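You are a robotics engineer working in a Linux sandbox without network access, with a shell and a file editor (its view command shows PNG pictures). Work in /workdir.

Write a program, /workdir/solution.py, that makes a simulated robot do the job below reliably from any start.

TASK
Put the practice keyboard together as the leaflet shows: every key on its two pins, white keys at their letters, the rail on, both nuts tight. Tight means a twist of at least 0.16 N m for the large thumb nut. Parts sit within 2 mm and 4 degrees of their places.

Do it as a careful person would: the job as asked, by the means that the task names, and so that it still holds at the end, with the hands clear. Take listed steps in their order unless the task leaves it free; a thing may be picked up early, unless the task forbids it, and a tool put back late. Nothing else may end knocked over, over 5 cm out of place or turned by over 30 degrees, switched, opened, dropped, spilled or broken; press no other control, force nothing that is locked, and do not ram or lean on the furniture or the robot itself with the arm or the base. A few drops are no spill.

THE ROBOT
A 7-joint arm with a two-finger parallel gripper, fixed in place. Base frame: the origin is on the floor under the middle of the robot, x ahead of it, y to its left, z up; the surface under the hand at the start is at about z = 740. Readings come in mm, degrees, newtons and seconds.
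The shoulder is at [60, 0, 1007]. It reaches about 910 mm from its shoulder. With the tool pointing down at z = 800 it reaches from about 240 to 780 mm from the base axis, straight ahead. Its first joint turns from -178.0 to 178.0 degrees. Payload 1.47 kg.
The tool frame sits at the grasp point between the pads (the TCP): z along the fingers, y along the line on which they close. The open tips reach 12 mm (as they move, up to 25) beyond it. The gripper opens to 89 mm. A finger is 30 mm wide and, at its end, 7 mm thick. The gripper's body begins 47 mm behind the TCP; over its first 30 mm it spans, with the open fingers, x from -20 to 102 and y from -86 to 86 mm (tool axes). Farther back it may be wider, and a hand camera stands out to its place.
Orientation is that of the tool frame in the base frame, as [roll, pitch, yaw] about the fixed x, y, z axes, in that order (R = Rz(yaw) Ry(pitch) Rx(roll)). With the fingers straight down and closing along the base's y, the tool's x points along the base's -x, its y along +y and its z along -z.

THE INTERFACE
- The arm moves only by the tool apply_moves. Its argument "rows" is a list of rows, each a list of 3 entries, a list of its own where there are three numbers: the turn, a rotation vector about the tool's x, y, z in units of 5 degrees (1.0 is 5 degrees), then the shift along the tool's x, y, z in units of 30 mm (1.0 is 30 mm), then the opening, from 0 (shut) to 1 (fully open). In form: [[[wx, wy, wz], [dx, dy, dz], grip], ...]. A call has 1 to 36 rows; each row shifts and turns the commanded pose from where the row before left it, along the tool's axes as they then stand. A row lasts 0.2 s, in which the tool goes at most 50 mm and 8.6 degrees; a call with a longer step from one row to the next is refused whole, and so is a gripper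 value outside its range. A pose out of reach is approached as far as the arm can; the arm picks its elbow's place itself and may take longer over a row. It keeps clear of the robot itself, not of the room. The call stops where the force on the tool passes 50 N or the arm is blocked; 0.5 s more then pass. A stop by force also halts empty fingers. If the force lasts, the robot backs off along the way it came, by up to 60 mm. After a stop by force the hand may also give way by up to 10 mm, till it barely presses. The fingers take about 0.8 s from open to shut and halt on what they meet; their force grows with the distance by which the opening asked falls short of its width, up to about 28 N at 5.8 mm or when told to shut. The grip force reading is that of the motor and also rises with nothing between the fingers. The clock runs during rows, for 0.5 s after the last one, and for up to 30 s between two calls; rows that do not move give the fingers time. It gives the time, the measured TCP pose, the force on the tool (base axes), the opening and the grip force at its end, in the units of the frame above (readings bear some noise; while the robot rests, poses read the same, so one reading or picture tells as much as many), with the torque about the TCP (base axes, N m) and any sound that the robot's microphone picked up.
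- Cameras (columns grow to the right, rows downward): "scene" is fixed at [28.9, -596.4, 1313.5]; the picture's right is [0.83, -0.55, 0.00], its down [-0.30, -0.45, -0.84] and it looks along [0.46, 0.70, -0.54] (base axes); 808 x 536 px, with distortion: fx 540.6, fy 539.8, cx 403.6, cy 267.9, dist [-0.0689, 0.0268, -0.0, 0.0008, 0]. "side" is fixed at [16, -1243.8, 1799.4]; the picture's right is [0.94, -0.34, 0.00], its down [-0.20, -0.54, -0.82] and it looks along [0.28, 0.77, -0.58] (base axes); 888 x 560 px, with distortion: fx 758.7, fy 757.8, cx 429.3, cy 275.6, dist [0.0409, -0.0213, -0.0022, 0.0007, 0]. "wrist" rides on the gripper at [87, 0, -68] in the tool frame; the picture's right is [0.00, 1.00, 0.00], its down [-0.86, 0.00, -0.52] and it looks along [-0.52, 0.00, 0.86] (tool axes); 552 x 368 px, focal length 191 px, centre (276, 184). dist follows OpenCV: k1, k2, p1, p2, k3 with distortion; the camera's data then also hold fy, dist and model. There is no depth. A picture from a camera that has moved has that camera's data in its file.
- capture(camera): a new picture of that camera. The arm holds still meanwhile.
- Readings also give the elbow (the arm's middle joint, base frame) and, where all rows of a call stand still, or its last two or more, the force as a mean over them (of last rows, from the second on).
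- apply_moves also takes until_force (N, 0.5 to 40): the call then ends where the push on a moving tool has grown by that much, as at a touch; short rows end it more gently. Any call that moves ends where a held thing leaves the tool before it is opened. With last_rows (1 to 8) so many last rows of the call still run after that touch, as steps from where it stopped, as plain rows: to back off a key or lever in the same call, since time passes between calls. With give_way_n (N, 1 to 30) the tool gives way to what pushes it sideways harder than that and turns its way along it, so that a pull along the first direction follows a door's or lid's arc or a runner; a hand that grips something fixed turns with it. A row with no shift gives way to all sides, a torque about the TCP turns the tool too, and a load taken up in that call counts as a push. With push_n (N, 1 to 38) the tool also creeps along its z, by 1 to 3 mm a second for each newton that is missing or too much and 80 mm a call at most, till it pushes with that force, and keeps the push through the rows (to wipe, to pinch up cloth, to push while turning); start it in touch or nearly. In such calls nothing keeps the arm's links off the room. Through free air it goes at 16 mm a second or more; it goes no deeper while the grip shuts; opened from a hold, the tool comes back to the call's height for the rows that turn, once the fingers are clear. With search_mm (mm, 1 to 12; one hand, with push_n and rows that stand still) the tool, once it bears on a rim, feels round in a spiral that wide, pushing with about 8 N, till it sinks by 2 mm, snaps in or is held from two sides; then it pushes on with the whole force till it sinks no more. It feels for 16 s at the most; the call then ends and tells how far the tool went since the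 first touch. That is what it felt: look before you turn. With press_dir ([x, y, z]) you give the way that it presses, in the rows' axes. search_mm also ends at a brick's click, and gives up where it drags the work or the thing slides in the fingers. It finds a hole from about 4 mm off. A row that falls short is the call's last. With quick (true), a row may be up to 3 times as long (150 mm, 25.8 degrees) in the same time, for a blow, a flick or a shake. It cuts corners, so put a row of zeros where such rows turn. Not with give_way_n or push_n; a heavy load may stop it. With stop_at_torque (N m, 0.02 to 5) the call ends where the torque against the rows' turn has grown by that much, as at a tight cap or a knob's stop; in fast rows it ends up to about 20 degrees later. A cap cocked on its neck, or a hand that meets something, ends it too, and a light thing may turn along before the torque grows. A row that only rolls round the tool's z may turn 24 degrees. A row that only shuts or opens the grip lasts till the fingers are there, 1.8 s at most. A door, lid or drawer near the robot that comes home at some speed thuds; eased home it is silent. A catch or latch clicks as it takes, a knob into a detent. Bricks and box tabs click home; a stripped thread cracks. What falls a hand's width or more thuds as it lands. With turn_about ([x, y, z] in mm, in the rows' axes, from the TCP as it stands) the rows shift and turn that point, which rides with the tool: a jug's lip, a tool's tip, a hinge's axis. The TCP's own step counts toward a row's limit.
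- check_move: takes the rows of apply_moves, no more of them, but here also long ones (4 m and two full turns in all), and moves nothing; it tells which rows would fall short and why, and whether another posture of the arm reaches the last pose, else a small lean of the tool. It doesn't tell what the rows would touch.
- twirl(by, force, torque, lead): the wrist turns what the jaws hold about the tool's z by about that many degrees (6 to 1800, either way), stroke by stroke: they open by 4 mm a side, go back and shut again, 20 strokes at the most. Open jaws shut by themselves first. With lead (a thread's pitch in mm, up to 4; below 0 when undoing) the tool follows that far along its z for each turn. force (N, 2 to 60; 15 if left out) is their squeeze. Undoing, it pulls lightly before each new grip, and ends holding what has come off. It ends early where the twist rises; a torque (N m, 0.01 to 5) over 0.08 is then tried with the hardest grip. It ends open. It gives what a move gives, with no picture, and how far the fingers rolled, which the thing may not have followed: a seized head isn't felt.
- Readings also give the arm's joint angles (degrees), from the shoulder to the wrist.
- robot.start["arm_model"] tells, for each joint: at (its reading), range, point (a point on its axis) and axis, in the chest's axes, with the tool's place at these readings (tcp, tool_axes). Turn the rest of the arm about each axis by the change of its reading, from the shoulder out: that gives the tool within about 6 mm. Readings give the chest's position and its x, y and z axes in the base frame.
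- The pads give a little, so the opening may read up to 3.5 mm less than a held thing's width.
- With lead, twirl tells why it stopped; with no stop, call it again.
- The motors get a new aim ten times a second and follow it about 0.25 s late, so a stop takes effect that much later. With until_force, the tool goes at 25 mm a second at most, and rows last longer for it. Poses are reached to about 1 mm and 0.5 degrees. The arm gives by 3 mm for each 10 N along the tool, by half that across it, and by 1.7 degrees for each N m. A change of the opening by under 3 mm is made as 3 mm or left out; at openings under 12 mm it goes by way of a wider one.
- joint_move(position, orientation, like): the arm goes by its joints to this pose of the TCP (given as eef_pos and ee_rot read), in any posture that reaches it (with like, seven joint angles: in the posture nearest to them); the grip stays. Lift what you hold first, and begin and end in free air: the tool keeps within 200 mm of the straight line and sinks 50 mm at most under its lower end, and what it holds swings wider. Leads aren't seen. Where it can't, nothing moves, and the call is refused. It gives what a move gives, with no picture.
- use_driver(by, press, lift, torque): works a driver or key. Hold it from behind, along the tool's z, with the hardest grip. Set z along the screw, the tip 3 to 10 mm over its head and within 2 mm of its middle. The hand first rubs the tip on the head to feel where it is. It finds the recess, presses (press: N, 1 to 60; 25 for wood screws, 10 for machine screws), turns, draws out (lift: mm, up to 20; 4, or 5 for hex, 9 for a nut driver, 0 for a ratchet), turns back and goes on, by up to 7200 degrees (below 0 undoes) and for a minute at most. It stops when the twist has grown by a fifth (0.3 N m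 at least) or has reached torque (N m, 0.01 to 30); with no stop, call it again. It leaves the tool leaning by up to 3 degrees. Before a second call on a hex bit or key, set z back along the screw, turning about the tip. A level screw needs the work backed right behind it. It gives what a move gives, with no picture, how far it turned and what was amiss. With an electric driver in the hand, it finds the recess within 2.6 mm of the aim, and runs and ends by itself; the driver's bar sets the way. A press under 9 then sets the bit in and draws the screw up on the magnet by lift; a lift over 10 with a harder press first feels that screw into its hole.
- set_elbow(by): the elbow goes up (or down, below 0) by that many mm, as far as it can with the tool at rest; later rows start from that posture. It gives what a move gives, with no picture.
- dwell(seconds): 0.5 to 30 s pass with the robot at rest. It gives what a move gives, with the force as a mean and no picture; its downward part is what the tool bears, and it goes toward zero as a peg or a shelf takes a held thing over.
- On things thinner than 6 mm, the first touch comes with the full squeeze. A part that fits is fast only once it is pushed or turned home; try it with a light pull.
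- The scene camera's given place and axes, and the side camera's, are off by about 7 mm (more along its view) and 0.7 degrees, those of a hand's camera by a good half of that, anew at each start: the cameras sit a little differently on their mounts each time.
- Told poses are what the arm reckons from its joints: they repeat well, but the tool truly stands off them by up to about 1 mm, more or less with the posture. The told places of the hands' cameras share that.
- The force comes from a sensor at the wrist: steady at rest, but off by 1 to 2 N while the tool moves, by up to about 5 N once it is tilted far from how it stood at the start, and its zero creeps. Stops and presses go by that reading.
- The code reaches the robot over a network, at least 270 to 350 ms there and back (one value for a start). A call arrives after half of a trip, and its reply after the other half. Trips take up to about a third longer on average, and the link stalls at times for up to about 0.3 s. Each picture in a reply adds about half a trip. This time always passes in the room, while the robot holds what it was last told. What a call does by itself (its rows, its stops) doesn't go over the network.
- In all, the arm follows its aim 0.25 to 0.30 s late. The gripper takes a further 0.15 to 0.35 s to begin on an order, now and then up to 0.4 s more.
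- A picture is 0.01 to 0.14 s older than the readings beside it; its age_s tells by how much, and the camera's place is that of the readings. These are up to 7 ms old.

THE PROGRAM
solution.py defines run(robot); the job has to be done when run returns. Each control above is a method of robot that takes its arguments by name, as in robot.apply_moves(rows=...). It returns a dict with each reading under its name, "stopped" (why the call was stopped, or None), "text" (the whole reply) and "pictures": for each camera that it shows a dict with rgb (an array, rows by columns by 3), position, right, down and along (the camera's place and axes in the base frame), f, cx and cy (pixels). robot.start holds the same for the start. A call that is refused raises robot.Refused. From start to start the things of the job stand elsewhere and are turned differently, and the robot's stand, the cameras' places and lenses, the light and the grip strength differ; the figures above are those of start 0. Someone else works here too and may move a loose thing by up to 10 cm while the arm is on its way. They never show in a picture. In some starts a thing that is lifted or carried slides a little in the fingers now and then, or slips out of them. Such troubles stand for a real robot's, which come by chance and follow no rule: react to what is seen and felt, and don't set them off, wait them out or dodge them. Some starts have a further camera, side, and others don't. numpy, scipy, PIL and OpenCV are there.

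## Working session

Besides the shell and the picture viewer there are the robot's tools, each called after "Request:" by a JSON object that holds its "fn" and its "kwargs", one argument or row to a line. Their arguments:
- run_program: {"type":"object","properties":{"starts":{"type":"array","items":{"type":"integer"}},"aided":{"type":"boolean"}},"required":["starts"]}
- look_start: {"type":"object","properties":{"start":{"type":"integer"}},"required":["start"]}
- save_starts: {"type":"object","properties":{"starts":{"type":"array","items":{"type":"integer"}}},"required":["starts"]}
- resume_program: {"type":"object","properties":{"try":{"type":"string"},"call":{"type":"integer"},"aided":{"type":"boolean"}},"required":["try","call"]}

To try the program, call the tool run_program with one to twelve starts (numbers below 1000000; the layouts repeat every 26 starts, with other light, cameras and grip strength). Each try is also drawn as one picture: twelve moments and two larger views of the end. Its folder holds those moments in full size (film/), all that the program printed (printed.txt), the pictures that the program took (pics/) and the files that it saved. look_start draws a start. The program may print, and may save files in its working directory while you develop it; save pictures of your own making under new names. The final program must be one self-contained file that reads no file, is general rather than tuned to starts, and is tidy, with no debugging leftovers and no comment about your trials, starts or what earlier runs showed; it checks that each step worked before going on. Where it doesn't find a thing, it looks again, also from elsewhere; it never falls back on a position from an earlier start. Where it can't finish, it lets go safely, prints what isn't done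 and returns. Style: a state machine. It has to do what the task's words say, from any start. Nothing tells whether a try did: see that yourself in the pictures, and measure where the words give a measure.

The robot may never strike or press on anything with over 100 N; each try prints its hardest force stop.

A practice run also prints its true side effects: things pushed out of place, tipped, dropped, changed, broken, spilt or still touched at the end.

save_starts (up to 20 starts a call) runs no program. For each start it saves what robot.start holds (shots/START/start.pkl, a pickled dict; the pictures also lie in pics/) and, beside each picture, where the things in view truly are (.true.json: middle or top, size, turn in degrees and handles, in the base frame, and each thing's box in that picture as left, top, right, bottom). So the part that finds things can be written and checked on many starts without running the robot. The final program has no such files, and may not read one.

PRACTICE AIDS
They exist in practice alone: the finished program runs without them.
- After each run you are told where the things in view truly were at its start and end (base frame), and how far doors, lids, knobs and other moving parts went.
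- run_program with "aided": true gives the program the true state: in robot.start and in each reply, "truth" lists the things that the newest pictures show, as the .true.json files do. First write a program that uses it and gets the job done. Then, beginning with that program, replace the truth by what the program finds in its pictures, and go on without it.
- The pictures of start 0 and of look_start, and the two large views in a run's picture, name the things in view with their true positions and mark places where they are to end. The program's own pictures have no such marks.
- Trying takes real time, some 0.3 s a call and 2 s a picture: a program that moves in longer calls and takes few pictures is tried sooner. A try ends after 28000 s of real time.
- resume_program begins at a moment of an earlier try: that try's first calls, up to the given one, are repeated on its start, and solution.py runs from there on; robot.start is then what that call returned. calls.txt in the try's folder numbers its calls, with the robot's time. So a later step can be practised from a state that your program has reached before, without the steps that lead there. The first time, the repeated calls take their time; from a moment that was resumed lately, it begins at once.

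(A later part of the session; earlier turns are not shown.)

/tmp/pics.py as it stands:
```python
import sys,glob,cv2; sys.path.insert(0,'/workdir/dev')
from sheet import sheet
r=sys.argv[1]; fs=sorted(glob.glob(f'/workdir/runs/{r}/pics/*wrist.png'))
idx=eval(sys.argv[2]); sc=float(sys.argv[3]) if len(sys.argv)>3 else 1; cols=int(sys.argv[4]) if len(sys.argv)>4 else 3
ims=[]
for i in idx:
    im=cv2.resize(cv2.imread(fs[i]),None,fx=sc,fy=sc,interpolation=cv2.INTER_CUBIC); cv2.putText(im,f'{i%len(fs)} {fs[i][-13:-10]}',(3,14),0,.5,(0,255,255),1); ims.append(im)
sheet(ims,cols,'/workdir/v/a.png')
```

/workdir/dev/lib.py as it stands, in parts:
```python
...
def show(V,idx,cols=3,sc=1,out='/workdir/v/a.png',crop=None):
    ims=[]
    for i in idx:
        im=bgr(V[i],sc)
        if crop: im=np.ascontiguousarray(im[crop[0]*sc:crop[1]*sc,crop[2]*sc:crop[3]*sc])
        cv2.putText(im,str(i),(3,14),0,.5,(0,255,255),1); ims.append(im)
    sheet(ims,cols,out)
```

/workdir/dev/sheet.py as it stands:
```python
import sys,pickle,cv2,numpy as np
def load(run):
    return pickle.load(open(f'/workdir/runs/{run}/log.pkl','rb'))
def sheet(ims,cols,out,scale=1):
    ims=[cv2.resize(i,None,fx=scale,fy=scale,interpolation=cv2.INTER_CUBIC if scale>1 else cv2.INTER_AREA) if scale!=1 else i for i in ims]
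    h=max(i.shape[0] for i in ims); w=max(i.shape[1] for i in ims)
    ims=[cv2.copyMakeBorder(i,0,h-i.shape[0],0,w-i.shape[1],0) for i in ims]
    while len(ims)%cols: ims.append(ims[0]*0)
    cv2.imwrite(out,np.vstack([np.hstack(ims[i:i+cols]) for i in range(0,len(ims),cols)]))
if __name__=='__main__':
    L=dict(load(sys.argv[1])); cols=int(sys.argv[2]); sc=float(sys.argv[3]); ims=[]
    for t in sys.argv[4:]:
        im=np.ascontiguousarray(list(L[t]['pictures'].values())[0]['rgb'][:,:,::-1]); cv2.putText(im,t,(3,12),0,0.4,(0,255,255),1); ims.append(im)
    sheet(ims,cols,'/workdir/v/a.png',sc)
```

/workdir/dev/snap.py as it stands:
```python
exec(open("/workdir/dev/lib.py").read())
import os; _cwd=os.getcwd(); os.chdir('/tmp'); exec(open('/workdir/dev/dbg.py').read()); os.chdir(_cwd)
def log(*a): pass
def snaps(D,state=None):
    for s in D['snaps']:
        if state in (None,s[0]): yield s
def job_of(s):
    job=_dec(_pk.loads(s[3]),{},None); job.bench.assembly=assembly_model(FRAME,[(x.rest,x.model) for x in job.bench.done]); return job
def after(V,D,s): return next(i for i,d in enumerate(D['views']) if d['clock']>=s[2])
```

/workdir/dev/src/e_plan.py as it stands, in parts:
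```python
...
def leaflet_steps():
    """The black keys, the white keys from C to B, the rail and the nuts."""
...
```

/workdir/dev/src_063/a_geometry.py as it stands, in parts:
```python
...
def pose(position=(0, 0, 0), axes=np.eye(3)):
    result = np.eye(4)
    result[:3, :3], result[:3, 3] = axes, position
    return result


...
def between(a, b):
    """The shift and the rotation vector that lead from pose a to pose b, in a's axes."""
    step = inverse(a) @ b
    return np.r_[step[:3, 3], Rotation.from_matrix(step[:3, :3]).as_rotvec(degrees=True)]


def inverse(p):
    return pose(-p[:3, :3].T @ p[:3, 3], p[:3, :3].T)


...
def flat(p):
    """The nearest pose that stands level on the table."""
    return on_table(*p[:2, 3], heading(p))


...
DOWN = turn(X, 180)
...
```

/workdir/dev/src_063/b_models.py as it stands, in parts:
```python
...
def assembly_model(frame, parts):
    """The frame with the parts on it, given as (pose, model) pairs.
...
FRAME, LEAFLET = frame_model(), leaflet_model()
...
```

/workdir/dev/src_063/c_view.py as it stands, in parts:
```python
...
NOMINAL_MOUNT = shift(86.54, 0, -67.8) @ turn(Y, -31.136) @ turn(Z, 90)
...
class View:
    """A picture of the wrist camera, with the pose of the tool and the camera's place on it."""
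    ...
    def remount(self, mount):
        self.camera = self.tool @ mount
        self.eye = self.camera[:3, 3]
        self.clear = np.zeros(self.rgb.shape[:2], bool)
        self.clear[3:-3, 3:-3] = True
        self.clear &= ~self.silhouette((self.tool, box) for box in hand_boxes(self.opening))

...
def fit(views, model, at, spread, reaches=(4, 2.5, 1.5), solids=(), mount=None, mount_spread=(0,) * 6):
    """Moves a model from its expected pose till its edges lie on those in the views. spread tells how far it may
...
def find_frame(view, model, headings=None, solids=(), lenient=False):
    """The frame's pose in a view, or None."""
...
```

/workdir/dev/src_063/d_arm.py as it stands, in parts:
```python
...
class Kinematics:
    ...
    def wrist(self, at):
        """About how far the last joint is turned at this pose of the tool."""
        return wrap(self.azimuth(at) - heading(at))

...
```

View /workdir/runs/063_start373/film.png

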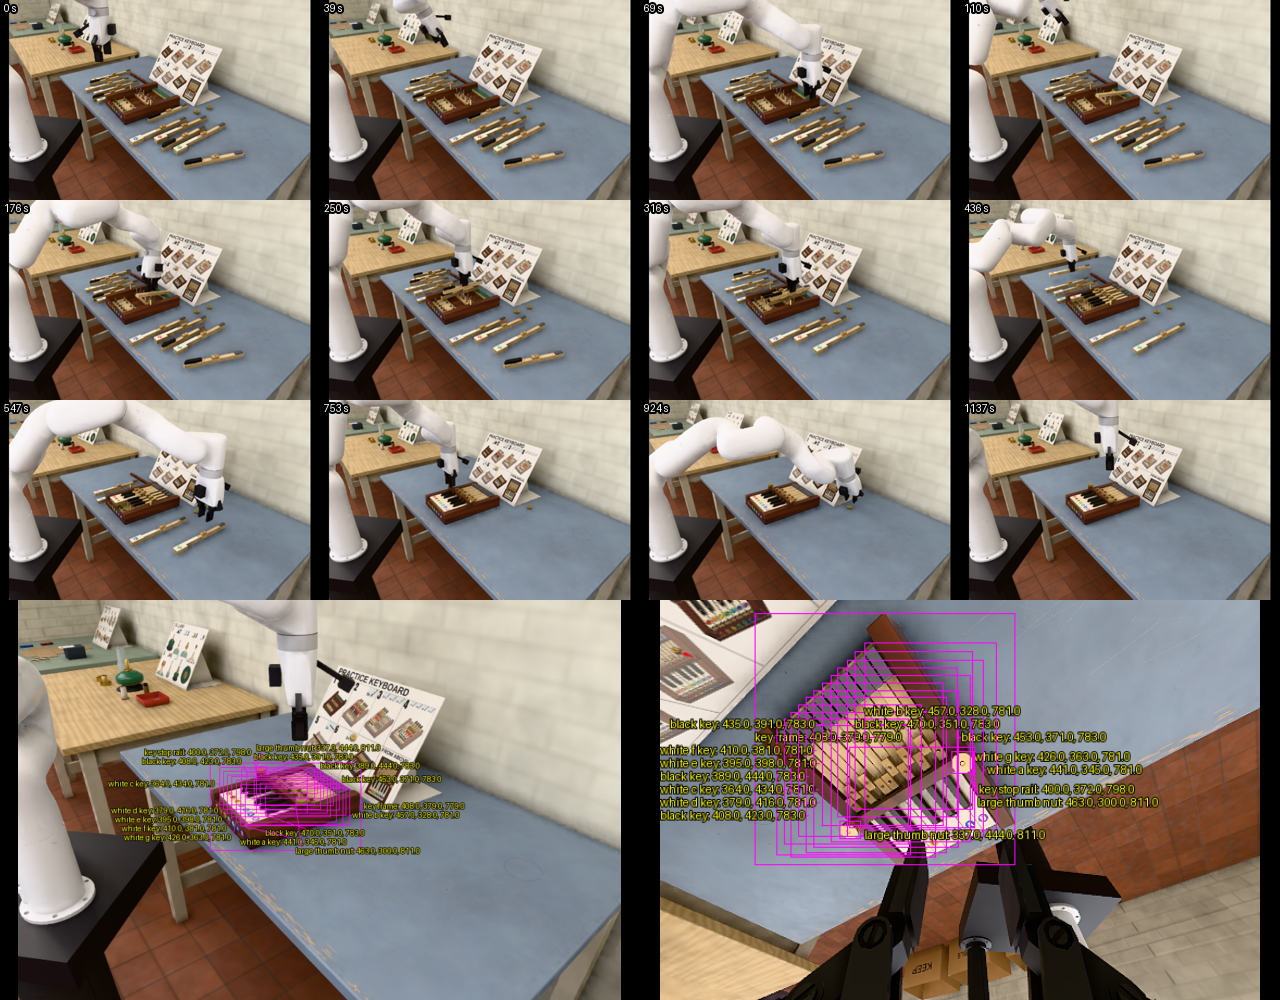

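Request:
{"fn": "run_program", "kwargs": {
  "starts": [376,377,378,379,380,381,382,383,384,385,386,387]
}}

```text
start 376: the program ran to its end; ended at 927 s after 340 calls; force stops 0; side effects: none; picture: runs/064_start376/film.png
truly, at the start (base frame, mm): key frame middle [377.0, 347.0, 779.0], turned -48.0 degrees; white c key middle [544.0, 154.0, 753.0], turned -45.0 degrees; black key middle [264.0, 511.0, 755.0], turned -42.0 degrees; white d key middle [86.0, 777.0, 753.0], turned -53.0 degrees; black key middle [779.0, 98.0, 755.0], turned -41.0 degrees; white e key middle [172.0, 568.0, 753.0], turned -47.0 degrees; white f key middle [651.0, 91.0, 753.0], turned -46.0 degrees; black key middle [521.0, 272.0, 755.0], turned -39.0 degrees; white g key middle [283.0, 458.0, 753.0], turned -45.0 degrees; black key middle [653.0, 165.0, 755.0], turned -49.0 degrees; white a key middle [564.0, 248.0, 753.0], turned -45.0 degrees; black key middle [159.0, 644.0, 755.0], turned -54.0 degrees; white b key middle [220.0, 538.0, 753.0], turned -42.0 degrees; key stop rail middle [348.0, 669.0, 747.0], turned -48.0 degrees; large thumb nut middle [595.0, 415.0, 746.0], turned -100.0 degrees; large thumb nut middle [693.0, 279.0, 746.0], turned -54.0 degrees
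truly, at the end (base frame, mm): key frame middle [377.0, 347.0, 779.0], turned -48.0 degrees; white c key middle [332.0, 401.0, 781.0], turned -48.0 degrees; black key middle [376.0, 390.0, 783.0], turned -48.0 degrees; white d key middle [348.0, 384.0, 781.0], turned -48.0 degrees; black key middle [439.0, 320.0, 783.0], turned -48.0 degrees; white e key middle [363.0, 366.0, 781.0], turned -48.0 degrees; white f key middle [379.0, 349.0, 781.0], turned -48.0 degrees; black key middle [357.0, 411.0, 783.0], turned -48.0 degrees; white g key middle [394.0, 331.0, 781.0], turned -48.0 degrees; black key middle [403.0, 360.0, 783.0], turned -48.0 degrees; white a key middle [411.0, 314.0, 781.0], turned -48.0 degrees; black key middle [421.0, 340.0, 783.0], turned -48.0 degrees; white b key middle [426.0, 296.0, 781.0], turned -48.0 degrees; key stop rail middle [369.0, 340.0, 798.0], turned -48.0 degrees; large thumb nut middle [305.0, 411.0, 811.0], turned -115.0 degrees; large thumb nut middle [433.0, 268.0, 811.0], turned -52.0 degrees

start 377: the program ran to its end; ended at 867 s after 303 calls; force stops 0; side effects: none; picture: runs/064_start377/film.png
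truly, at the start (base frame, mm): key frame middle [467.0, 67.0, 779.0], turned -96.0 degrees; white c key middle [440.0, -182.0, 753.0], turned -87.0 degrees; black key middle [467.0, 284.0, 755.0], turned -92.0 degrees; white d key middle [394.0, 524.0, 753.0], turned -84.0 degrees; black key middle [416.0, -370.0, 755.0], turned -85.0 degrees; white e key middle [417.0, 378.0, 753.0], turned -90.0 degrees; white f key middle [501.0, -304.0, 753.0], turned -91.0 degrees; black key middle [442.0, -86.0, 755.0], turned -89.0 degrees; white g key middle [404.0, 243.0, 753.0], turned -90.0 degrees; black key middle [481.0, -231.0, 755.0], turned -84.0 degrees; white a key middle [429.0, -121.0, 753.0], turned -90.0 degrees; black key middle [396.0, 417.0, 755.0], turned -91.0 degrees; white b key middle [395.0, 338.0, 753.0], turned -90.0 degrees; key stop rail middle [627.0, 326.0, 747.0], turned -94.0 degrees; large thumb nut middle [625.0, -89.0, 746.0], turned -35.0 degrees; large thumb nut middle [614.0, -172.0, 746.0], turned -81.0 degrees
truly, at the end (base frame, mm): key frame middle [467.0, 67.0, 779.0], turned -96.0 degrees; white c key middle [477.0, 137.0, 781.0], turned -96.0 degrees; black key middle [499.0, 97.0, 783.0], turned -96.0 degrees; white d key middle [475.0, 114.0, 781.0], turned -96.0 degrees; black key middle [488.0, 2.0, 783.0], turned -96.0 degrees; white e key middle [472.0, 90.0, 781.0], turned -96.0 degrees; white f key middle [470.0, 67.0, 781.0], turned -96.0 degrees; black key middle [502.0, 125.0, 783.0], turned -96.0 degrees; white g key middle [467.0, 44.0, 781.0], turned -96.0 degrees; black key middle [494.0, 56.0, 783.0], turned -96.0 degrees; white a key middle [465.0, 20.0, 781.0], turned -96.0 degrees; black key middle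 [491.0, 29.0, 783.0], turned -96.0 degrees; white b key middle [462.0, -3.0, 781.0], turned -96.0 degrees; key stop rail middle [456.0, 68.0, 798.0], turned -96.0 degrees; large thumb nut middle [467.0, 164.0, 811.0], turned -41.0 degrees; large thumb nut middle [446.0, -27.0, 811.0], turned -120.0 degrees

start 378: the program ran to its end; ended at 866 s after 300 calls; force stops 0; side effects: none; picture: runs/064_start378/film.png
truly, at the start (base frame, mm): key frame middle [457.0, -80.0, 779.0], turned -86.0 degrees; white c key middle [420.0, -353.0, 753.0], turned -92.0 degrees; black key middle [427.0, 130.0, 755.0], turned -90.0 degrees; white d key middle [508.0, 341.0, 753.0], turned -86.0 degrees; black key middle [422.0, -590.0, 755.0], turned -116.0 degrees; white e key middle [431.0, 234.0, 753.0], turned -86.0 degrees; white f key middle [470.0, -457.0, 753.0], turned -81.0 degrees; black key middle [509.0, -246.0, 755.0], turned -99.0 degrees; white g key middle [440.0, 88.0, 753.0], turned -93.0 degrees; black key middle [515.0, -398.0, 755.0], turned -89.0 degrees; white a key middle [428.0, -308.0, 753.0], turned -90.0 degrees; black key middle [416.0, 287.0, 755.0], turned -93.0 degrees; white b key middle [425.0, 184.0, 753.0], turned -90.0 degrees; key stop rail middle [650.0, 161.0, 747.0], turned -88.0 degrees; large thumb nut middle [692.0, -277.0, 746.0], turned -42.0 degrees; large thumb nut middle [608.0, -326.0, 746.0], turned -67.0 degrees
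truly, at the end (base frame, mm): key frame middle [457.0, -80.0, 779.0], turned -86.0 degrees; white c key middle [456.0, -9.0, 781.0], turned -86.0 degrees; black key middle [483.0, -46.0, 783.0], turned -86.0 degrees; white d key middle [457.0, -33.0, 781.0], turned -86.0 degrees; black key middle [489.0, -140.0, 783.0], turned -87.0 degrees; white e key middle [458.0, -56.0, 781.0], turned -86.0 degrees; white f key middle [460.0, -80.0, 781.0], turned -86.0 degrees; black key middle [482.0, -17.0, 783.0], turned -87.0 degrees; white g key middle [461.0, -103.0, 781.0], turned -87.0 degrees; black key middle [486.0, -87.0, 783.0], turned -86.0 degrees; white a key middle [463.0, -127.0, 781.0], turned -86.0 degrees; black key middle [488.0, -114.0, 783.0], turned -87.0 degrees; white b key middle [464.0, -150.0, 781.0], turned -86.0 degrees; key stop rail middle [447.0, -81.0, 798.0], turned -86.0 degrees; large thumb nut middle [452.0, -176.0, 811.0], turned -19.0 degrees; large thumb nut middle [440.0, 15.0, 811.0], turned -44.0 degrees

start 379: the program ran to its end; ended at 900 s after 328 calls; force stops 0; side effects: none; picture: runs/064_start379/film.png
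truly, at the start (base frame, mm): key frame middle [406.0, 304.0, 779.0], turned -45.0 degrees; white c key middle [574.0, 106.0, 753.0], turned -43.0 degrees; black key middle [267.0, 462.0, 755.0], turned -42.0 degrees; white d key middle [131.0, 690.0, 753.0], turned -58.0 degrees; black key middle [832.0, 111.0, 755.0], turned -41.0 degrees; white e key middle [171.0, 514.0, 753.0], turned -48.0 degrees; white f key middle [652.0, 21.0, 753.0], turned -44.0 degrees; black key middle [541.0, 221.0, 755.0], turned -45.0 degrees; white g key middle [276.0, 408.0, 753.0], turned -45.0 degrees; black key middle [661.0, 101.0, 755.0], turned -47.0 degrees; white a key middle [515.0, 129.0, 753.0], turned -47.0 degrees; black key middle [125.0, 536.0, 755.0], turned -46.0 degrees; white b key middle [194.0, 459.0, 753.0], turned -42.0 degrees; key stop rail middle [344.0, 607.0, 747.0], turned -45.0 degrees; large thumb nut middle [659.0, 329.0, 746.0], turned -126.0 degrees; large thumb nut middle [722.0, 275.0, 746.0], turned 47.0 degrees
truly, at the end (base frame, mm): key frame middle [406.0, 304.0, 779.0], turned -45.0 degrees; white c key middle [358.0, 356.0, 781.0], turned -45.0 degrees; black key middle [403.0, 347.0, 783.0], turned -45.0 degrees; white d key middle [375.0, 339.0, 781.0], turned -45.0 degrees; black key middle [470.0, 280.0, 783.0], turned -45.0 degrees; white e key middle [392.0, 323.0, 781.0], turned -45.0 degrees; white f key middle [408.0, 306.0, 781.0], turned -45.0 degrees; black key middle [383.0, 367.0, 783.0], turned -45.0 degrees; white g key middle [425.0, 289.0, 781.0], turned -45.0 degrees; black key middle [432.0, 318.0, 783.0], turned -45.0 degrees; white a key middle [442.0, 273.0, 781.0], turned -45.0 degrees; black key middle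 [451.0, 299.0, 783.0], turned -45.0 degrees; white b key middle [458.0, 256.0, 781.0], turned -45.0 degrees; key stop rail middle [399.0, 296.0, 798.0], turned -45.0 degrees; large thumb nut middle [331.0, 364.0, 811.0], turned -124.0 degrees; large thumb nut middle [467.0, 229.0, 811.0], turned 121.0 degrees

start 380: the program ran to its end; ended at 867 s after 304 calls; force stops 0; side effects: none; picture: runs/064_start380/film.png
truly, at the start (base frame, mm): key frame middle [415.0, 9.0, 779.0], turned -90.0 degrees; white c key middle [399.0, -228.0, 753.0], turned -89.0 degrees; black key middle [444.0, 212.0, 755.0], turned -86.0 degrees; white d key middle [495.0, 557.0, 753.0], turned -86.0 degrees; black key middle [409.0, -429.0, 755.0], turned -99.0 degrees; white e key middle [405.0, 345.0, 753.0], turned -84.0 degrees; white f key middle [448.0, -332.0, 753.0], turned -90.0 degrees; black key middle [456.0, -129.0, 755.0], turned -89.0 degrees; white g key middle [473.0, 146.0, 753.0], turned -90.0 degrees; black key middle [414.0, -275.0, 755.0], turned -96.0 degrees; white a key middle [414.0, -179.0, 753.0], turned -89.0 degrees; black key middle [486.0, 483.0, 755.0], turned -94.0 degrees; white b key middle [402.0, 265.0, 753.0], turned -89.0 degrees; key stop rail middle [605.0, 330.0, 747.0], turned 102.0 degrees; large thumb nut middle [625.0, -168.0, 746.0], turned -28.0 degrees; large thumb nut middle [634.0, -255.0, 746.0], turned -106.0 degrees
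truly, at the end (base frame, mm): key frame middle [415.0, 9.0, 779.0], turned -90.0 degrees; white c key middle [417.0, 79.0, 781.0], turned -90.0 degrees; black key middle [443.0, 42.0, 783.0], turned -90.0 degrees; white d key middle [417.0, 56.0, 781.0], turned -90.0 degrees; black key middle [443.0, -26.0, 783.0], turned -90.0 degrees; white e key middle [417.0, 33.0, 781.0], turned -90.0 degrees; white f key middle [417.0, 9.0, 781.0], turned -90.0 degrees; black key middle [443.0, 70.0, 783.0], turned -90.0 degrees; white g key middle [417.0, -15.0, 781.0], turned -90.0 degrees; black key middle [443.0, 1.0, 783.0], turned -90.0 degrees; white a key middle [417.0, -38.0, 781.0], turned -90.0 degrees; black key middle [443.0, -53.0, 783.0], turned -90.0 degrees; white b key middle [417.0, -61.0, 781.0], turned -90.0 degrees; key stop rail middle [404.0, 9.0, 798.0], turned 90.0 degrees; large thumb nut middle [404.0, 105.0, 811.0], turned -57.0 degrees; large thumb nut middle [404.0, -87.0, 811.0], turned -78.0 degrees

start 381: the program ran to its end; ended at 862 s after 306 calls; force stops 0; side effects: none; picture: runs/064_start381/film.png
truly, at the start (base frame, mm): key frame middle [457.0, 76.0, 779.0], turned -87.0 degrees; white c key middle [431.0, -202.0, 753.0], turned -93.0 degrees; black key middle [450.0, 277.0, 755.0], turned -90.0 degrees; white d key middle [583.0, 574.0, 753.0], turned -107.0 degrees; black key middle [460.0, -349.0, 755.0], turned -100.0 degrees; white e key middle [412.0, 392.0, 753.0], turned -87.0 degrees; white f key middle [427.0, -290.0, 753.0], turned -93.0 degrees; black key middle [385.0, -99.0, 755.0], turned -82.0 degrees; white g key middle [437.0, 234.0, 753.0], turned -94.0 degrees; black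 key middle [450.0, -241.0, 755.0], turned -90.0 degrees; white a key middle [441.0, -150.0, 753.0], turned -91.0 degrees; black key middle [389.0, 465.0, 755.0], turned -77.0 degrees; white b key middle [427.0, 327.0, 753.0], turned -86.0 degrees; key stop rail middle [629.0, 398.0, 747.0], turned 103.0 degrees; large thumb nut middle [648.0, -18.0, 746.0], turned 115.0 degrees; large thumb nut middle [684.0, -162.0, 746.0], turned -79.0 degrees
truly, at the end (base frame, mm): key frame middle [457.0, 76.0, 779.0], turned -87.0 degrees; white c key middle [456.0, 146.0, 781.0], turned -87.0 degrees; black key middle [483.0, 110.0, 783.0], turned -87.0 degrees; white d key middle [457.0, 123.0, 781.0], turned -87.0 degrees; black key middle [489.0, 16.0, 783.0], turned -87.0 degrees; white e key middle [458.0, 99.0, 781.0], turned -87.0 degrees; white f key middle [460.0, 76.0, 781.0], turned -87.0 degrees; black key middle [482.0, 139.0, 783.0], turned -87.0 degrees; white g key middle [461.0, 53.0, 781.0], turned -87.0 degrees; black key middle [485.0, 69.0, 783.0], turned -87.0 degrees; white a key middle [462.0, 29.0, 781.0], turned -87.0 degrees; black key middle [487.0, 42.0, 783.0], turned -87.0 degrees; white b key middle [464.0, 6.0, 781.0], turned -87.0 degrees; key stop rail middle [446.0, 76.0, 798.0], turned 93.0 degrees; large thumb nut middle [441.0, 171.0, 811.0], turned 42.0 degrees; large thumb nut middle [452.0, -21.0, 811.0], turned -118.0 degrees

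start 382: the program ran to its end; ended at 857 s after 304 calls; force stops 0; side effects: none; picture: runs/064_start382/film.png
truly, at the start (base frame, mm): key frame middle [417.0, -25.0, 779.0], turned -92.0 degrees; white c key middle [481.0, -293.0, 753.0], turned -89.0 degrees; black key middle [443.0, 166.0, 755.0], turned -91.0 degrees; white d key middle [438.0, 394.0, 753.0], turned -80.0 degrees; black key middle [550.0, -452.0, 755.0], turned -92.0 degrees; white e key middle [425.0, 292.0, 753.0], turned -88.0 degrees; white f key middle [411.0, -393.0, 753.0], turned -90.0 degrees; black key middle [524.0, -172.0, 755.0], turned -92.0 degrees; white g key middle [412.0, 124.0, 753.0], turned -93.0 degrees; black key middle [423.0, -334.0, 755.0], turned -88.0 degrees; white a key middle [403.0, -238.0, 753.0], turned -93.0 degrees; black key middle [450.0, 333.0, 755.0], turned -90.0 degrees; white b key middle [407.0, 217.0, 753.0], turned -88.0 degrees; key stop rail middle [662.0, 200.0, 747.0], turned -89.0 degrees; large thumb nut middle [624.0, -218.0, 746.0], turned 143.0 degrees; large thumb nut middle [653.0, -332.0, 746.0], turned 75.0 degrees
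truly, at the end (base frame, mm): key frame middle [417.0, -25.0, 779.0], turned -92.0 degrees; white c key middle [422.0, 46.0, 781.0], turned -92.0 degrees; black key middle [446.0, 8.0, 783.0], turned -92.0 degrees; white d key middle [421.0, 22.0, 781.0], turned -92.0 degrees; black key middle [443.0, -87.0, 783.0], turned -92.0 degrees; white e key middle [420.0, -1.0, 781.0], turned -92.0 degrees; white f key middle [419.0, -25.0, 781.0], turned -92.0 degrees; black key middle [447.0, 36.0, 783.0], turned -92.0 degrees; white g key middle [419.0, -48.0, 781.0], turned -92.0 degrees; black key middle [445.0, -34.0, 783.0], turned -91.0 degrees; white a key middle [418.0, -71.0, 781.0], turned -92.0 degrees; black key middle [444.0, -60.0, 783.0], turned -92.0 degrees; white b key middle [417.0, -95.0, 781.0], turned -92.0 degrees; key stop rail middle [407.0, -24.0, 798.0], turned -92.0 degrees; large thumb nut middle [409.0, 72.0, 811.0], turned 107.0 degrees; large thumb nut middle [403.0, -120.0, 811.0], turned 91.0 degrees

start 383: the program ran to its end; ended at 894 s after 316 calls; force stops 0; side effects: none; picture: runs/064_start383/film.png
truly, at the start (base frame, mm): key frame middle [386.0, 321.0, 779.0], turned -45.0 degrees; white c key middle [541.0, 128.0, 753.0], turned -52.0 degrees; black key middle [229.0, 479.0, 755.0], turned -45.0 degrees; white d key middle [9.0, 655.0, 753.0], turned -27.0 degrees; black key middle [746.0, 52.0, 755.0], turned -46.0 degrees; white e key middle [118.0, 528.0, 753.0], turned -46.0 degrees; white f key middle [701.0, 123.0, 753.0], turned -47.0 degrees; black key middle [445.0, 192.0, 755.0], turned -43.0 degrees; white g key middle [243.0, 414.0, 753.0], turned -36.0 degrees; black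 key middle [565.0, 70.0, 755.0], turned -42.0 degrees; white a key middle [491.0, 176.0, 753.0], turned -46.0 degrees; black key middle [127.0, 633.0, 755.0], turned -38.0 degrees; white b key middle [164.0, 490.0, 753.0], turned -45.0 degrees; key stop rail middle [319.0, 598.0, 747.0], turned -40.0 degrees; large thumb nut middle [681.0, 234.0, 746.0], turned -107.0 degrees; large thumb nut middle [780.0, 327.0, 746.0], turned 62.0 degrees
truly, at the end (base frame, mm): key frame middle [386.0, 321.0, 779.0], turned -45.0 degrees; white c key middle [338.0, 373.0, 781.0], turned -45.0 degrees; black key middle [383.0, 364.0, 783.0], turned -45.0 degrees; white d key middle [355.0, 356.0, 781.0], turned -45.0 degrees; black key middle [450.0, 297.0, 783.0], turned -45.0 degrees; white e key middle [371.0, 340.0, 781.0], turned -45.0 degrees; white f key middle [388.0, 323.0, 781.0], turned -45.0 degrees; black key middle [363.0, 384.0, 783.0], turned -45.0 degrees; white g key middle [405.0, 306.0, 781.0], turned -45.0 degrees; black key middle [412.0, 335.0, 783.0], turned -45.0 degrees; white a key middle [421.0, 290.0, 781.0], turned -45.0 degrees; black key middle [431.0, 316.0, 783.0], turned -45.0 degrees; white b key middle [438.0, 273.0, 781.0], turned -45.0 degrees; key stop rail middle [378.0, 313.0, 798.0], turned -45.0 degrees; large thumb nut middle [311.0, 382.0, 811.0], turned -108.0 degrees; large thumb nut middle [446.0, 245.0, 811.0], turned 36.0 degrees

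start 384: the program ran to its end; ended at 952 s after 335 calls; force stops 0; side effects: none; picture: runs/064_start384/film.png
truly, at the start (base frame, mm): key frame middle [443.0, 271.0, 779.0], turned -44.0 degrees; white c key middle [602.0, 44.0, 753.0], turned -50.0 degrees; black key middle [306.0, 416.0, 755.0], turned -46.0 degrees; white d key middle [130.0, 684.0, 753.0], turned 147.0 degrees; black key middle [734.0, -64.0, 755.0], turned -48.0 degrees; white e key middle [185.0, 512.0, 753.0], turned -49.0 degrees; white f key middle [693.0, -8.0, 753.0], turned -51.0 degrees; black key middle [556.0, 191.0, 755.0], turned -45.0 degrees; white g key middle [329.0, 377.0, 753.0], turned -47.0 degrees; black key middle [666.0, 42.0, 755.0], turned -45.0 degrees; white a key middle [565.0, 88.0, 753.0], turned -42.0 degrees; black key middle [241.0, 675.0, 755.0], turned -34.0 degrees; white b key middle [242.0, 451.0, 753.0], turned -54.0 degrees; key stop rail middle [432.0, 658.0, 747.0], turned -160.0 degrees; large thumb nut middle [715.0, 186.0, 746.0], turned -157.0 degrees; large thumb nut middle [680.0, 259.0, 746.0], turned -114.0 degrees
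truly, at the end (base frame, mm): key frame middle [442.0, 271.0, 779.0], turned -44.0 degrees; white c key middle [393.0, 323.0, 781.0], turned -44.0 degrees; black key middle [438.0, 314.0, 783.0], turned -44.0 degrees; white d key middle [411.0, 306.0, 781.0], turned -44.0 degrees; black key middle [506.0, 248.0, 783.0], turned -44.0 degrees; white e key middle [427.0, 290.0, 781.0], turned -44.0 degrees; white f key middle [444.0, 273.0, 781.0], turned -44.0 degrees; black key middle [418.0, 334.0, 783.0], turned -44.0 degrees; white g key middle [461.0, 257.0, 781.0], turned -44.0 degrees; black key middle [468.0, 286.0, 783.0], turned -44.0 degrees; white a key middle [478.0, 241.0, 781.0], turned -44.0 degrees; black key middle [487.0, 267.0, 783.0], turned -44.0 degrees; white b key middle [495.0, 224.0, 781.0], turned -44.0 degrees; key stop rail middle [435.0, 263.0, 798.0], turned -44.0 degrees; large thumb nut middle [504.0, 197.0, 811.0], turned -134.0 degrees; large thumb nut middle [366.0, 330.0, 811.0], turned -76.0 degrees

start 385: the program ran to its end; ended at 841 s after 290 calls; force stops 0; side effects: none; picture: runs/064_start385/film.png
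truly, at the start (base frame, mm): key frame middle [470.0, 128.0, 779.0], turned -93.0 degrees; white c key middle [475.0, -130.0, 753.0], turned -90.0 degrees; black key middle [411.0, 326.0, 755.0], turned -91.0 degrees; white d key middle [440.0, 550.0, 753.0], turned -103.0 degrees; black key middle [455.0, -338.0, 755.0], turned -72.0 degrees; white e key middle [399.0, 424.0, 753.0], turned -90.0 degrees; white f key middle [405.0, -235.0, 753.0], turned -94.0 degrees; black key middle [429.0, -24.0, 755.0], turned -90.0 degrees; white g key middle [427.0, 280.0, 753.0], turned -86.0 degrees; black key middle [515.0, -174.0, 755.0], turned -92.0 degrees; white a key middle [409.0, -90.0, 753.0], turned -91.0 degrees; black key middle [412.0, 464.0, 755.0], turned -88.0 degrees; white b key middle [419.0, 375.0, 753.0], turned -86.0 degrees; key stop rail middle [614.0, 433.0, 747.0], turned -93.0 degrees; large thumb nut middle [672.0, -81.0, 746.0], turned -116.0 degrees; large thumb nut middle [660.0, -142.0, 746.0], turned -169.0 degrees
truly, at the end (base frame, mm): key frame middle [470.0, 128.0, 779.0], turned -93.0 degrees; white c key middle [476.0, 198.0, 781.0], turned -93.0 degrees; black key middle [500.0, 159.0, 783.0], turned -93.0 degrees; white d key middle [475.0, 175.0, 781.0], turned -93.0 degrees; black key middle [495.0, 65.0, 783.0], turned -93.0 degrees; white e key middle [474.0, 151.0, 781.0], turned -93.0 degrees; white f key middle [473.0, 128.0, 781.0], turned -93.0 degrees; black key middle [501.0, 188.0, 783.0], turned -93.0 degrees; white g key middle [472.0, 104.0, 781.0], turned -92.0 degrees; black key middle [498.0, 118.0, 783.0], turned -92.0 degrees; white a key middle [470.0, 81.0, 781.0], turned -93.0 degrees; black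 key middle [497.0, 91.0, 783.0], turned -93.0 degrees; white b key middle [469.0, 57.0, 781.0], turned -93.0 degrees; key stop rail middle [459.0, 129.0, 798.0], turned -93.0 degrees; large thumb nut middle [464.0, 224.0, 811.0], turned -117.0 degrees; large thumb nut middle [455.0, 32.0, 811.0], turned -173.0 degrees

start 386: the program ran to its end; ended at 984 s after 359 calls; force stops 0; side effects: none; picture: runs/064_start386/film.png
truly, at the start (base frame, mm): key frame middle [405.0, 344.0, 779.0], turned -45.0 degrees; white c key middle [540.0, 125.0, 753.0], turned -48.0 degrees; black key middle [243.0, 458.0, 755.0], turned -43.0 degrees; white d key middle [77.0, 683.0, 753.0], turned -61.0 degrees; black key middle [702.0, -18.0, 755.0], turned -14.0 degrees; white e key middle [132.0, 546.0, 753.0], turned -44.0 degrees; white f key middle [633.0, 80.0, 753.0], turned -47.0 degrees; black key middle [500.0, 250.0, 755.0], turned -43.0 degrees; white g key middle [245.0, 390.0, 753.0], turned -44.0 degrees; black key middle [598.0, 105.0, 755.0], turned -47.0 degrees; white a key middle [510.0, 194.0, 753.0], turned -45.0 degrees; black key middle [79.0, 557.0, 755.0], turned -48.0 degrees; white b key middle [195.0, 500.0, 753.0], turned -46.0 degrees; key stop rail middle [305.0, 646.0, 747.0], turned -49.0 degrees; large thumb nut middle [691.0, 337.0, 746.0], turned 4.0 degrees; large thumb nut middle [723.0, 293.0, 746.0], turned -69.0 degrees
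truly, at the end (base frame, mm): key frame middle [405.0, 344.0, 779.0], turned -45.0 degrees; white c key middle [357.0, 396.0, 781.0], turned -45.0 degrees; black key middle [382.0, 407.0, 783.0], turned -45.0 degrees; white d key middle [374.0, 379.0, 781.0], turned -45.0 degrees; black key middle [450.0, 339.0, 783.0], turned -45.0 degrees; white e key middle [391.0, 363.0, 781.0], turned -45.0 degrees; white f key middle [407.0, 346.0, 781.0], turned -45.0 degrees; black key middle [469.0, 320.0, 783.0], turned -45.0 degrees; white g key middle [424.0, 329.0, 781.0], turned -45.0 degrees; black key middle [402.0, 387.0, 783.0], turned -45.0 degrees; white a key middle [440.0, 313.0, 781.0], turned -45.0 degrees; black key middle [431.0, 358.0, 783.0], turned -45.0 degrees; white b key middle [457.0, 296.0, 781.0], turned -45.0 degrees; key stop rail middle [397.0, 336.0, 798.0], turned -45.0 degrees; large thumb nut middle [329.0, 404.0, 811.0], turned 13.0 degrees; large thumb nut middle [466.0, 269.0, 811.0], turned -20.0 degrees

start 387: the program ran to its end; ended at 1202 s after 458 calls; force stops 0; side effects: none; picture: runs/064_start387/film.png
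truly, at the start (base frame, mm): key frame middle [404.0, 339.0, 779.0], turned -46.0 degrees; white c key middle [572.0, 168.0, 753.0], turned -41.0 degrees; black key middle [232.0, 484.0, 755.0], turned -43.0 degrees; white d key middle [99.0, 727.0, 753.0], turned 107.0 degrees; black key middle [812.0, 144.0, 755.0], turned -43.0 degrees; white e key middle [179.0, 580.0, 753.0], turned -39.0 degrees; white f key middle [666.0, 115.0, 753.0], turned -45.0 degrees; black key middle [463.0, 195.0, 755.0], turned -43.0 degrees; white g key middle [272.0, 437.0, 753.0], turned -39.0 degrees; black key middle [621.0, 136.0, 755.0], turned -40.0 degrees; white a key middle [528.0, 200.0, 753.0], turned -46.0 degrees; black key middle [117.0, 606.0, 755.0], turned -44.0 degrees; white b key middle [194.0, 513.0, 753.0], turned -44.0 degrees; key stop rail middle [347.0, 688.0, 747.0], turned -33.0 degrees; large thumb nut middle [639.0, 331.0, 746.0], turned -74.0 degrees; large thumb nut middle [755.0, 272.0, 746.0], turned -79.0 degrees
truly, at the end (base frame, mm): key frame middle [403.0, 337.0, 779.0], turned -47.0 degrees; white c key middle [356.0, 391.0, 781.0], turned -47.0 degrees; black key middle [401.0, 381.0, 783.0], turned -47.0 degrees; white d key middle [373.0, 373.0, 781.0], turned -47.0 degrees; black key middle [466.0, 311.0, 783.0], turned -47.0 degrees; white e key middle [389.0, 356.0, 781.0], turned -47.0 degrees; white f key middle [405.0, 339.0, 781.0], turned -47.0 degrees; black key middle [382.0, 401.0, 783.0], turned -47.0 degrees; white g key middle [421.0, 322.0, 781.0], turned -47.0 degrees; black key middle [429.0, 350.0, 783.0], turned -47.0 degrees; white a key middle [437.0, 305.0, 781.0], turned -47.0 degrees; black key middle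 [448.0, 331.0, 783.0], turned -47.0 degrees; white b key middle [453.0, 288.0, 781.0], turned -47.0 degrees; key stop rail middle [395.0, 329.0, 798.0], turned -47.0 degrees; large thumb nut middle [329.0, 400.0, 811.0], turned -143.0 degrees; large thumb nut middle [461.0, 260.0, 811.0], turned -70.0 degrees
```

```bash
cd /workdir/runs; for d in 064_*; do echo "$d: $(tr '\n' ' ' < $d/printed.txt | cut -c1-200) pics $(ls $d/pics/*wrist*.png 2>/dev/null | wc -l)"; done; ls 064_start387/pics | head -5; cat 064_start387/pics/$(ls 064_start387/pics | grep json | sed -n 12p); cd /workdir/dev; python /tmp/pics.py 064_start387 "range(10,$(ls /workdir/runs/064_start387/pics/*wrist.png | wc -l))" 0.33 10
```

```text
064_start376:  pics 81
064_start377:  pics 75
064_start378:  pics 74
064_start379:  pics 79
064_start380:  pics 74
064_start381:  pics 74
064_start382:  pics 75
064_start383:  pics 77
064_start384:  pics 84
064_start385:  pics 72
064_start386:  pics 84
064_start387:  pics 103
000_scene.json
000_scene.png
000_side.json
000_side.png
000_wrist.json
{"position": [143.2, 683.8, 1108.9], "right": [0.6887, -0.725, -0.0027], "down": [-0.722, -0.6862, 0.0881], "along": [-0.0658, -0.0588, -0.9961], "f": 191.3, "cx": 276.0, "cy": 184.0, "age_s": 0.073}
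```

View /workdir/v/a.png

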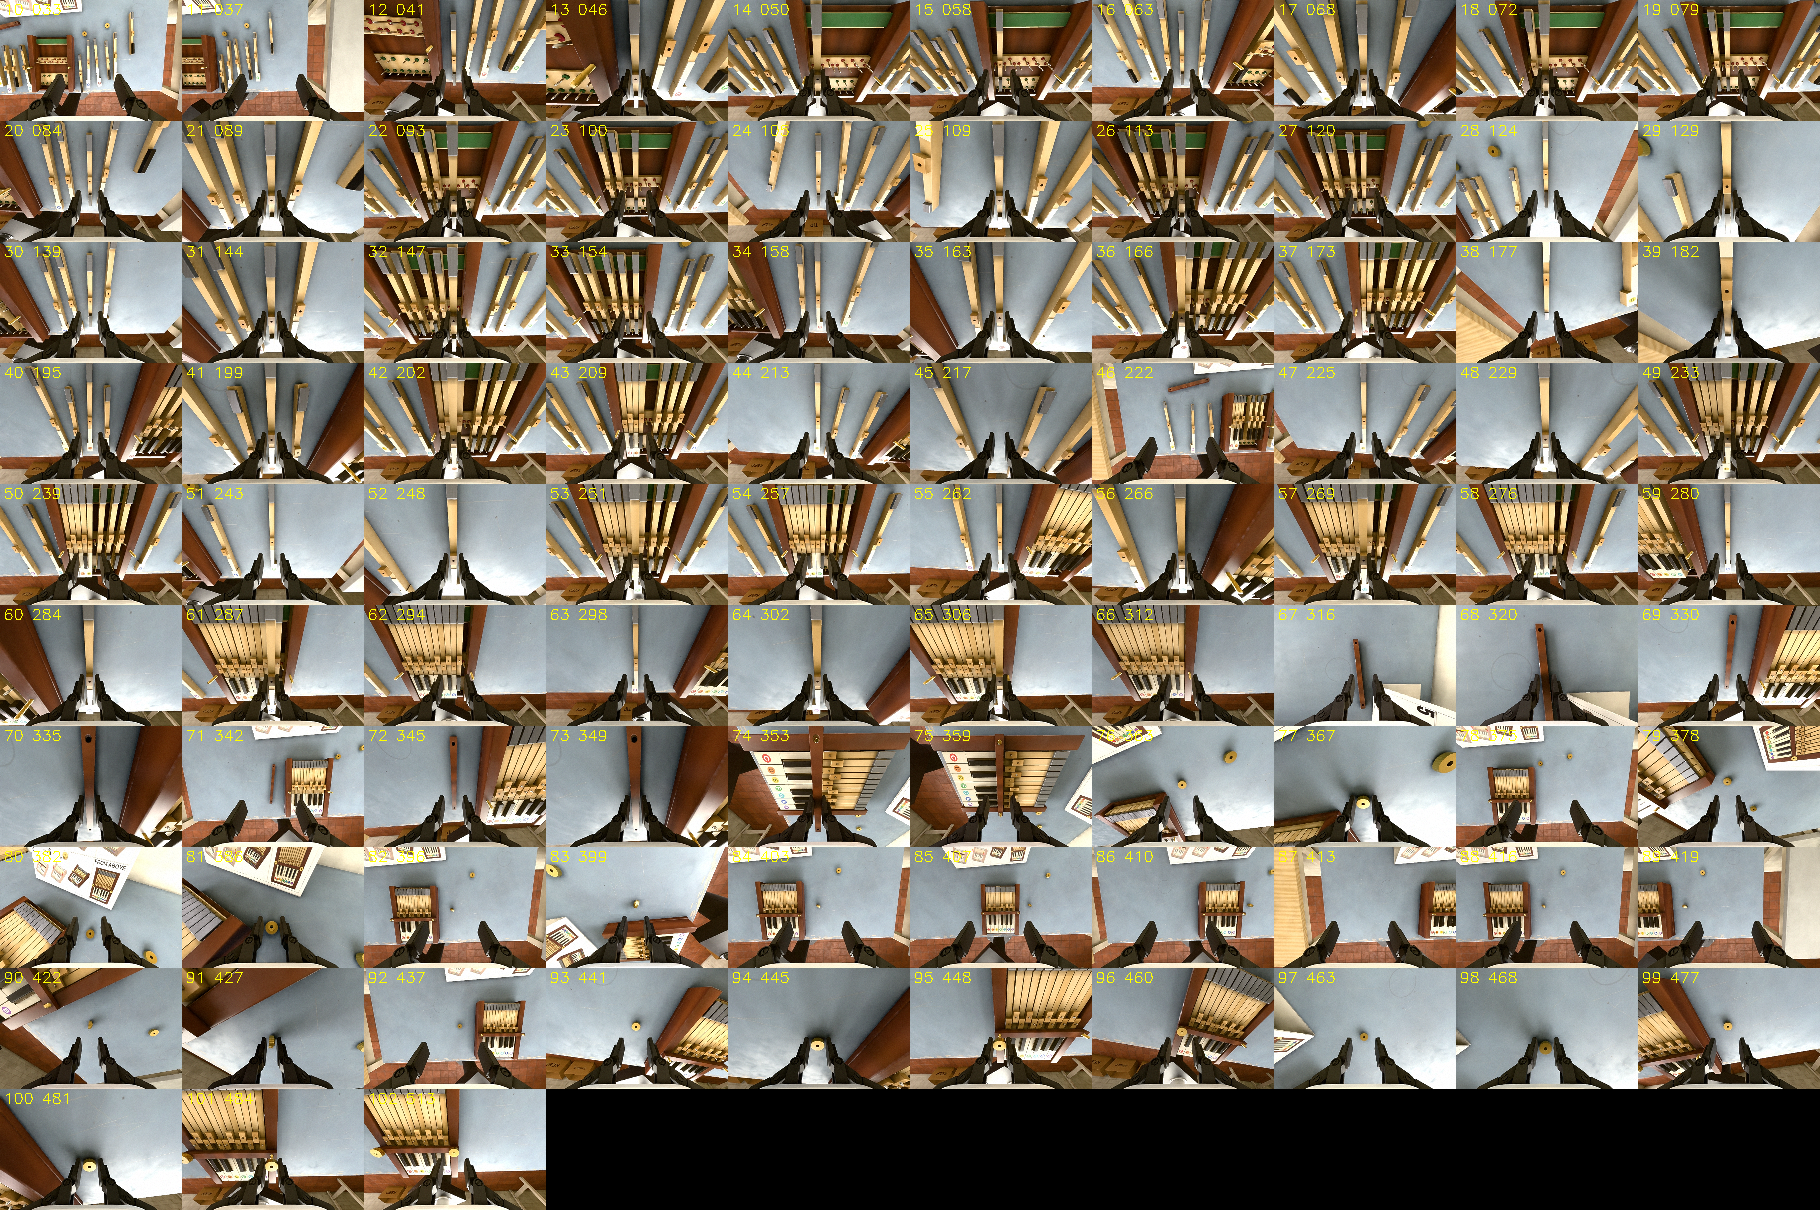

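```bash
cd /workdir/dev; cat > fpics.py <<'E'
exec(open('/workdir/dev/snap.py').read())
import json
def final_views(run,opening=60):
    V=[]
    for f in sorted(glob.glob(f'/workdir/runs/{run}/pics/*wrist.png')):
        j=json.load(open(f[:-3]+'json')); A=np.array([j['right'],j['down'],j['along']]).T
        cam=pose(j['position'],Rotation.from_matrix(A).as_matrix())
        v=View(dict(rgb=cv2.imread(f)[:,:,::-1],f=j['f'],cx=j['cx'],cy=j['cy']),cam@inverse(NOMINAL_MOUNT),opening,NOMINAL_MOUNT); v.tag=f[-13:-10]; V.append(v)
    return V
def calibrated(run):
    V=final_views(run); fr=None
    for i in (2,3,4):
        fr=find_frame(V[i],FRAME)
        if fr is not None: break
    f=fit(V[i+1:i+5],FRAME,fr,(8,8,0,.1,.1,2),(12,9,6,4,2.5,1.5,1.5),mount=NOMINAL_MOUNT,mount_spread=(5,5,5,.7,.7,.7))
    for v in V: v.remount(f.mount)
    return V,flat(f.at)
E
python - <<'E'
exec(open('fpics.py').read())
V,fr=calibrated('064_start387'); steps=leaflet_steps()
for i in (66,71,75,78,80,82,84,85,86,88,92,95,96,101,102):
    asm=assembly_model(FRAME,[(x.rest,x.model) for x in steps[:12 if i<75 else 13]])
    f=fit([V[i]],asm,fr,(5,5,1,.1,.1,1.5),(6,4,2.5,1.5)); print(i,V[i].tag,between(fr,f.at)[[0,1,2,5]],round(f.match,2))
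for i in range(76,94): print(i,between(fr@DOWN,V[i].tool)*[-1,1,-1,1,1,1])
show(V,[78,79,80,81,82,83,90,91,92])
E
sed -n '335,395p' /workdir/runs/064_start387/calls.txt | tr '\n' ';'
```

```text
66 312 [-0.54  0.04  0.76 -0.09] 0.9
71 342 [-0.13  0.39  0.08 -0.03] 0.9
75 359 [-0.34  0.13  0.87 -0.04] 0.86
78 375 [ 0.21 -0.12  0.61 -0.05] 0.88
80 382 [-0.52 -0.66  0.85  0.06] 1.0
82 396 [-0.06  0.28  0.52 -0.02] 0.9
84 403 [-0.02  0.24  0.61  0.02] 0.87
85 407 [-0.05  0.25  0.7   0.02] 0.9
86 410 [-0.14  0.38  0.11  0.03] 0.88
88 416 [-0.03  0.17  0.66  0.05] 0.89
92 437 [-0.06  0.54  0.26  0.02] 0.84
95 448 [-0.77  0.3   0.74 -0.03] 0.85
96 460 [-0.42  0.27  0.67 -0.06] 0.89
101 484 [-0.41 -0.28  0.73 -0.08] 0.84
102 513 [-1.59 -0.81  1.   -0.4 ] 0.86
76 [-164.9   168.12  100.76    0.21   -0.02   13.53]
77 [-163.76  168.57   28.58    0.23   -0.03   13.51]
78 [-39.54 167.53 259.79  -0.23  23.97   0.06]
79 [-173.01  138.09  113.87   -0.     -0.14  -62.83]
80 [-160.33  143.97   99.29   18.02   61.41  -29.52]
81 [-160.44  144.1    27.48   18.03   61.4   -29.52]
82 [-28.08 196.99 260.86  -0.12  24.01   0.29]
83 [-26.46 185.49 113.94   0.21  -0.03  96.51]
84 [ -6.82 185.3  260.05   0.    24.01   0.46]
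85 [  0.3   -0.04 310.27  -0.17  25.83   0.37]
86 [   0.08 -199.99  270.36   -0.11   25.84    0.4 ]
87 [  -0.83 -430.16  270.7    -0.1    25.8     0.38]
88 [  0.27 199.73 270.29  -0.03  26.04   0.24]
89 [  1.44 430.22 270.48  -0.09  26.05   0.23]
90 [-26.59 183.27 113.35  -0.12  -0.13 -67.82]
91 [-27.08 182.7   41.46  -0.06  -0.17 -64.47]
92 [  -2.74 -223.97  260.68   -0.05   23.76    0.02]
93 [ -25.27 -194.72  100.69   -0.09    0.02  -16.15]
335 630.1 s joint_move;336 630.5 s capture;337 632.1 s apply_moves;338 633.3 s joint_move;339 635.7 s apply_moves;340 636.1 s capture;341 637.9 s apply_moves;342 644.3 s apply_moves;343 648.7 s apply_moves;344 650.4 s apply_moves;345 652.3 s apply_moves;346 654.4 s apply_moves;347 657.9 s apply_moves;348 659.6 s joint_move;349 660.0 s capture;350 666.9 s apply_moves;351 668.6 s joint_move;352 668.9 s capture;353 670.6 s apply_moves;354 675.7 s apply_moves;355 676.8 s joint_move;356 677.2 s capture;357 680.7 s apply_moves;358 682.1 s joint_move;359 682.5 s capture;360 686.1 s apply_moves;361 687.5 s joint_move;362 687.8 s capture;363 691.7 s apply_moves;364 693.0 s joint_move;365 693.4 s capture;366 699.4 s apply_moves;367 701.5 s joint_move;368 701.8 s capture;369 705.5 s apply_moves;370 706.8 s joint_move;371 707.1 s capture;372 713.1 s apply_moves;373 714.4 s joint_move;374 714.8 s capture;375 716.5 s apply_moves;376 717.6 s joint_move;377 719.9 s apply_moves;378 720.2 s capture;379 722.1 s apply_moves;380 730.4 s apply_moves;381 734.5 s apply_moves;382 736.7 s apply_moves;383 738.8 s apply_moves;384 741.1 s apply_moves;385 749.2 s apply_moves;386 750.9 s apply_moves;387 752.2 s joint_move;388 752.6 s capture;389 756.2 s apply_moves;390 757.7 s joint_move;391 758.0 s capture;392 759.7 s apply_moves;393 760.8 s joint_move;394 763.1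 s apply_moves;395 763.4 s capture;
```

View /workdir/v/a.png

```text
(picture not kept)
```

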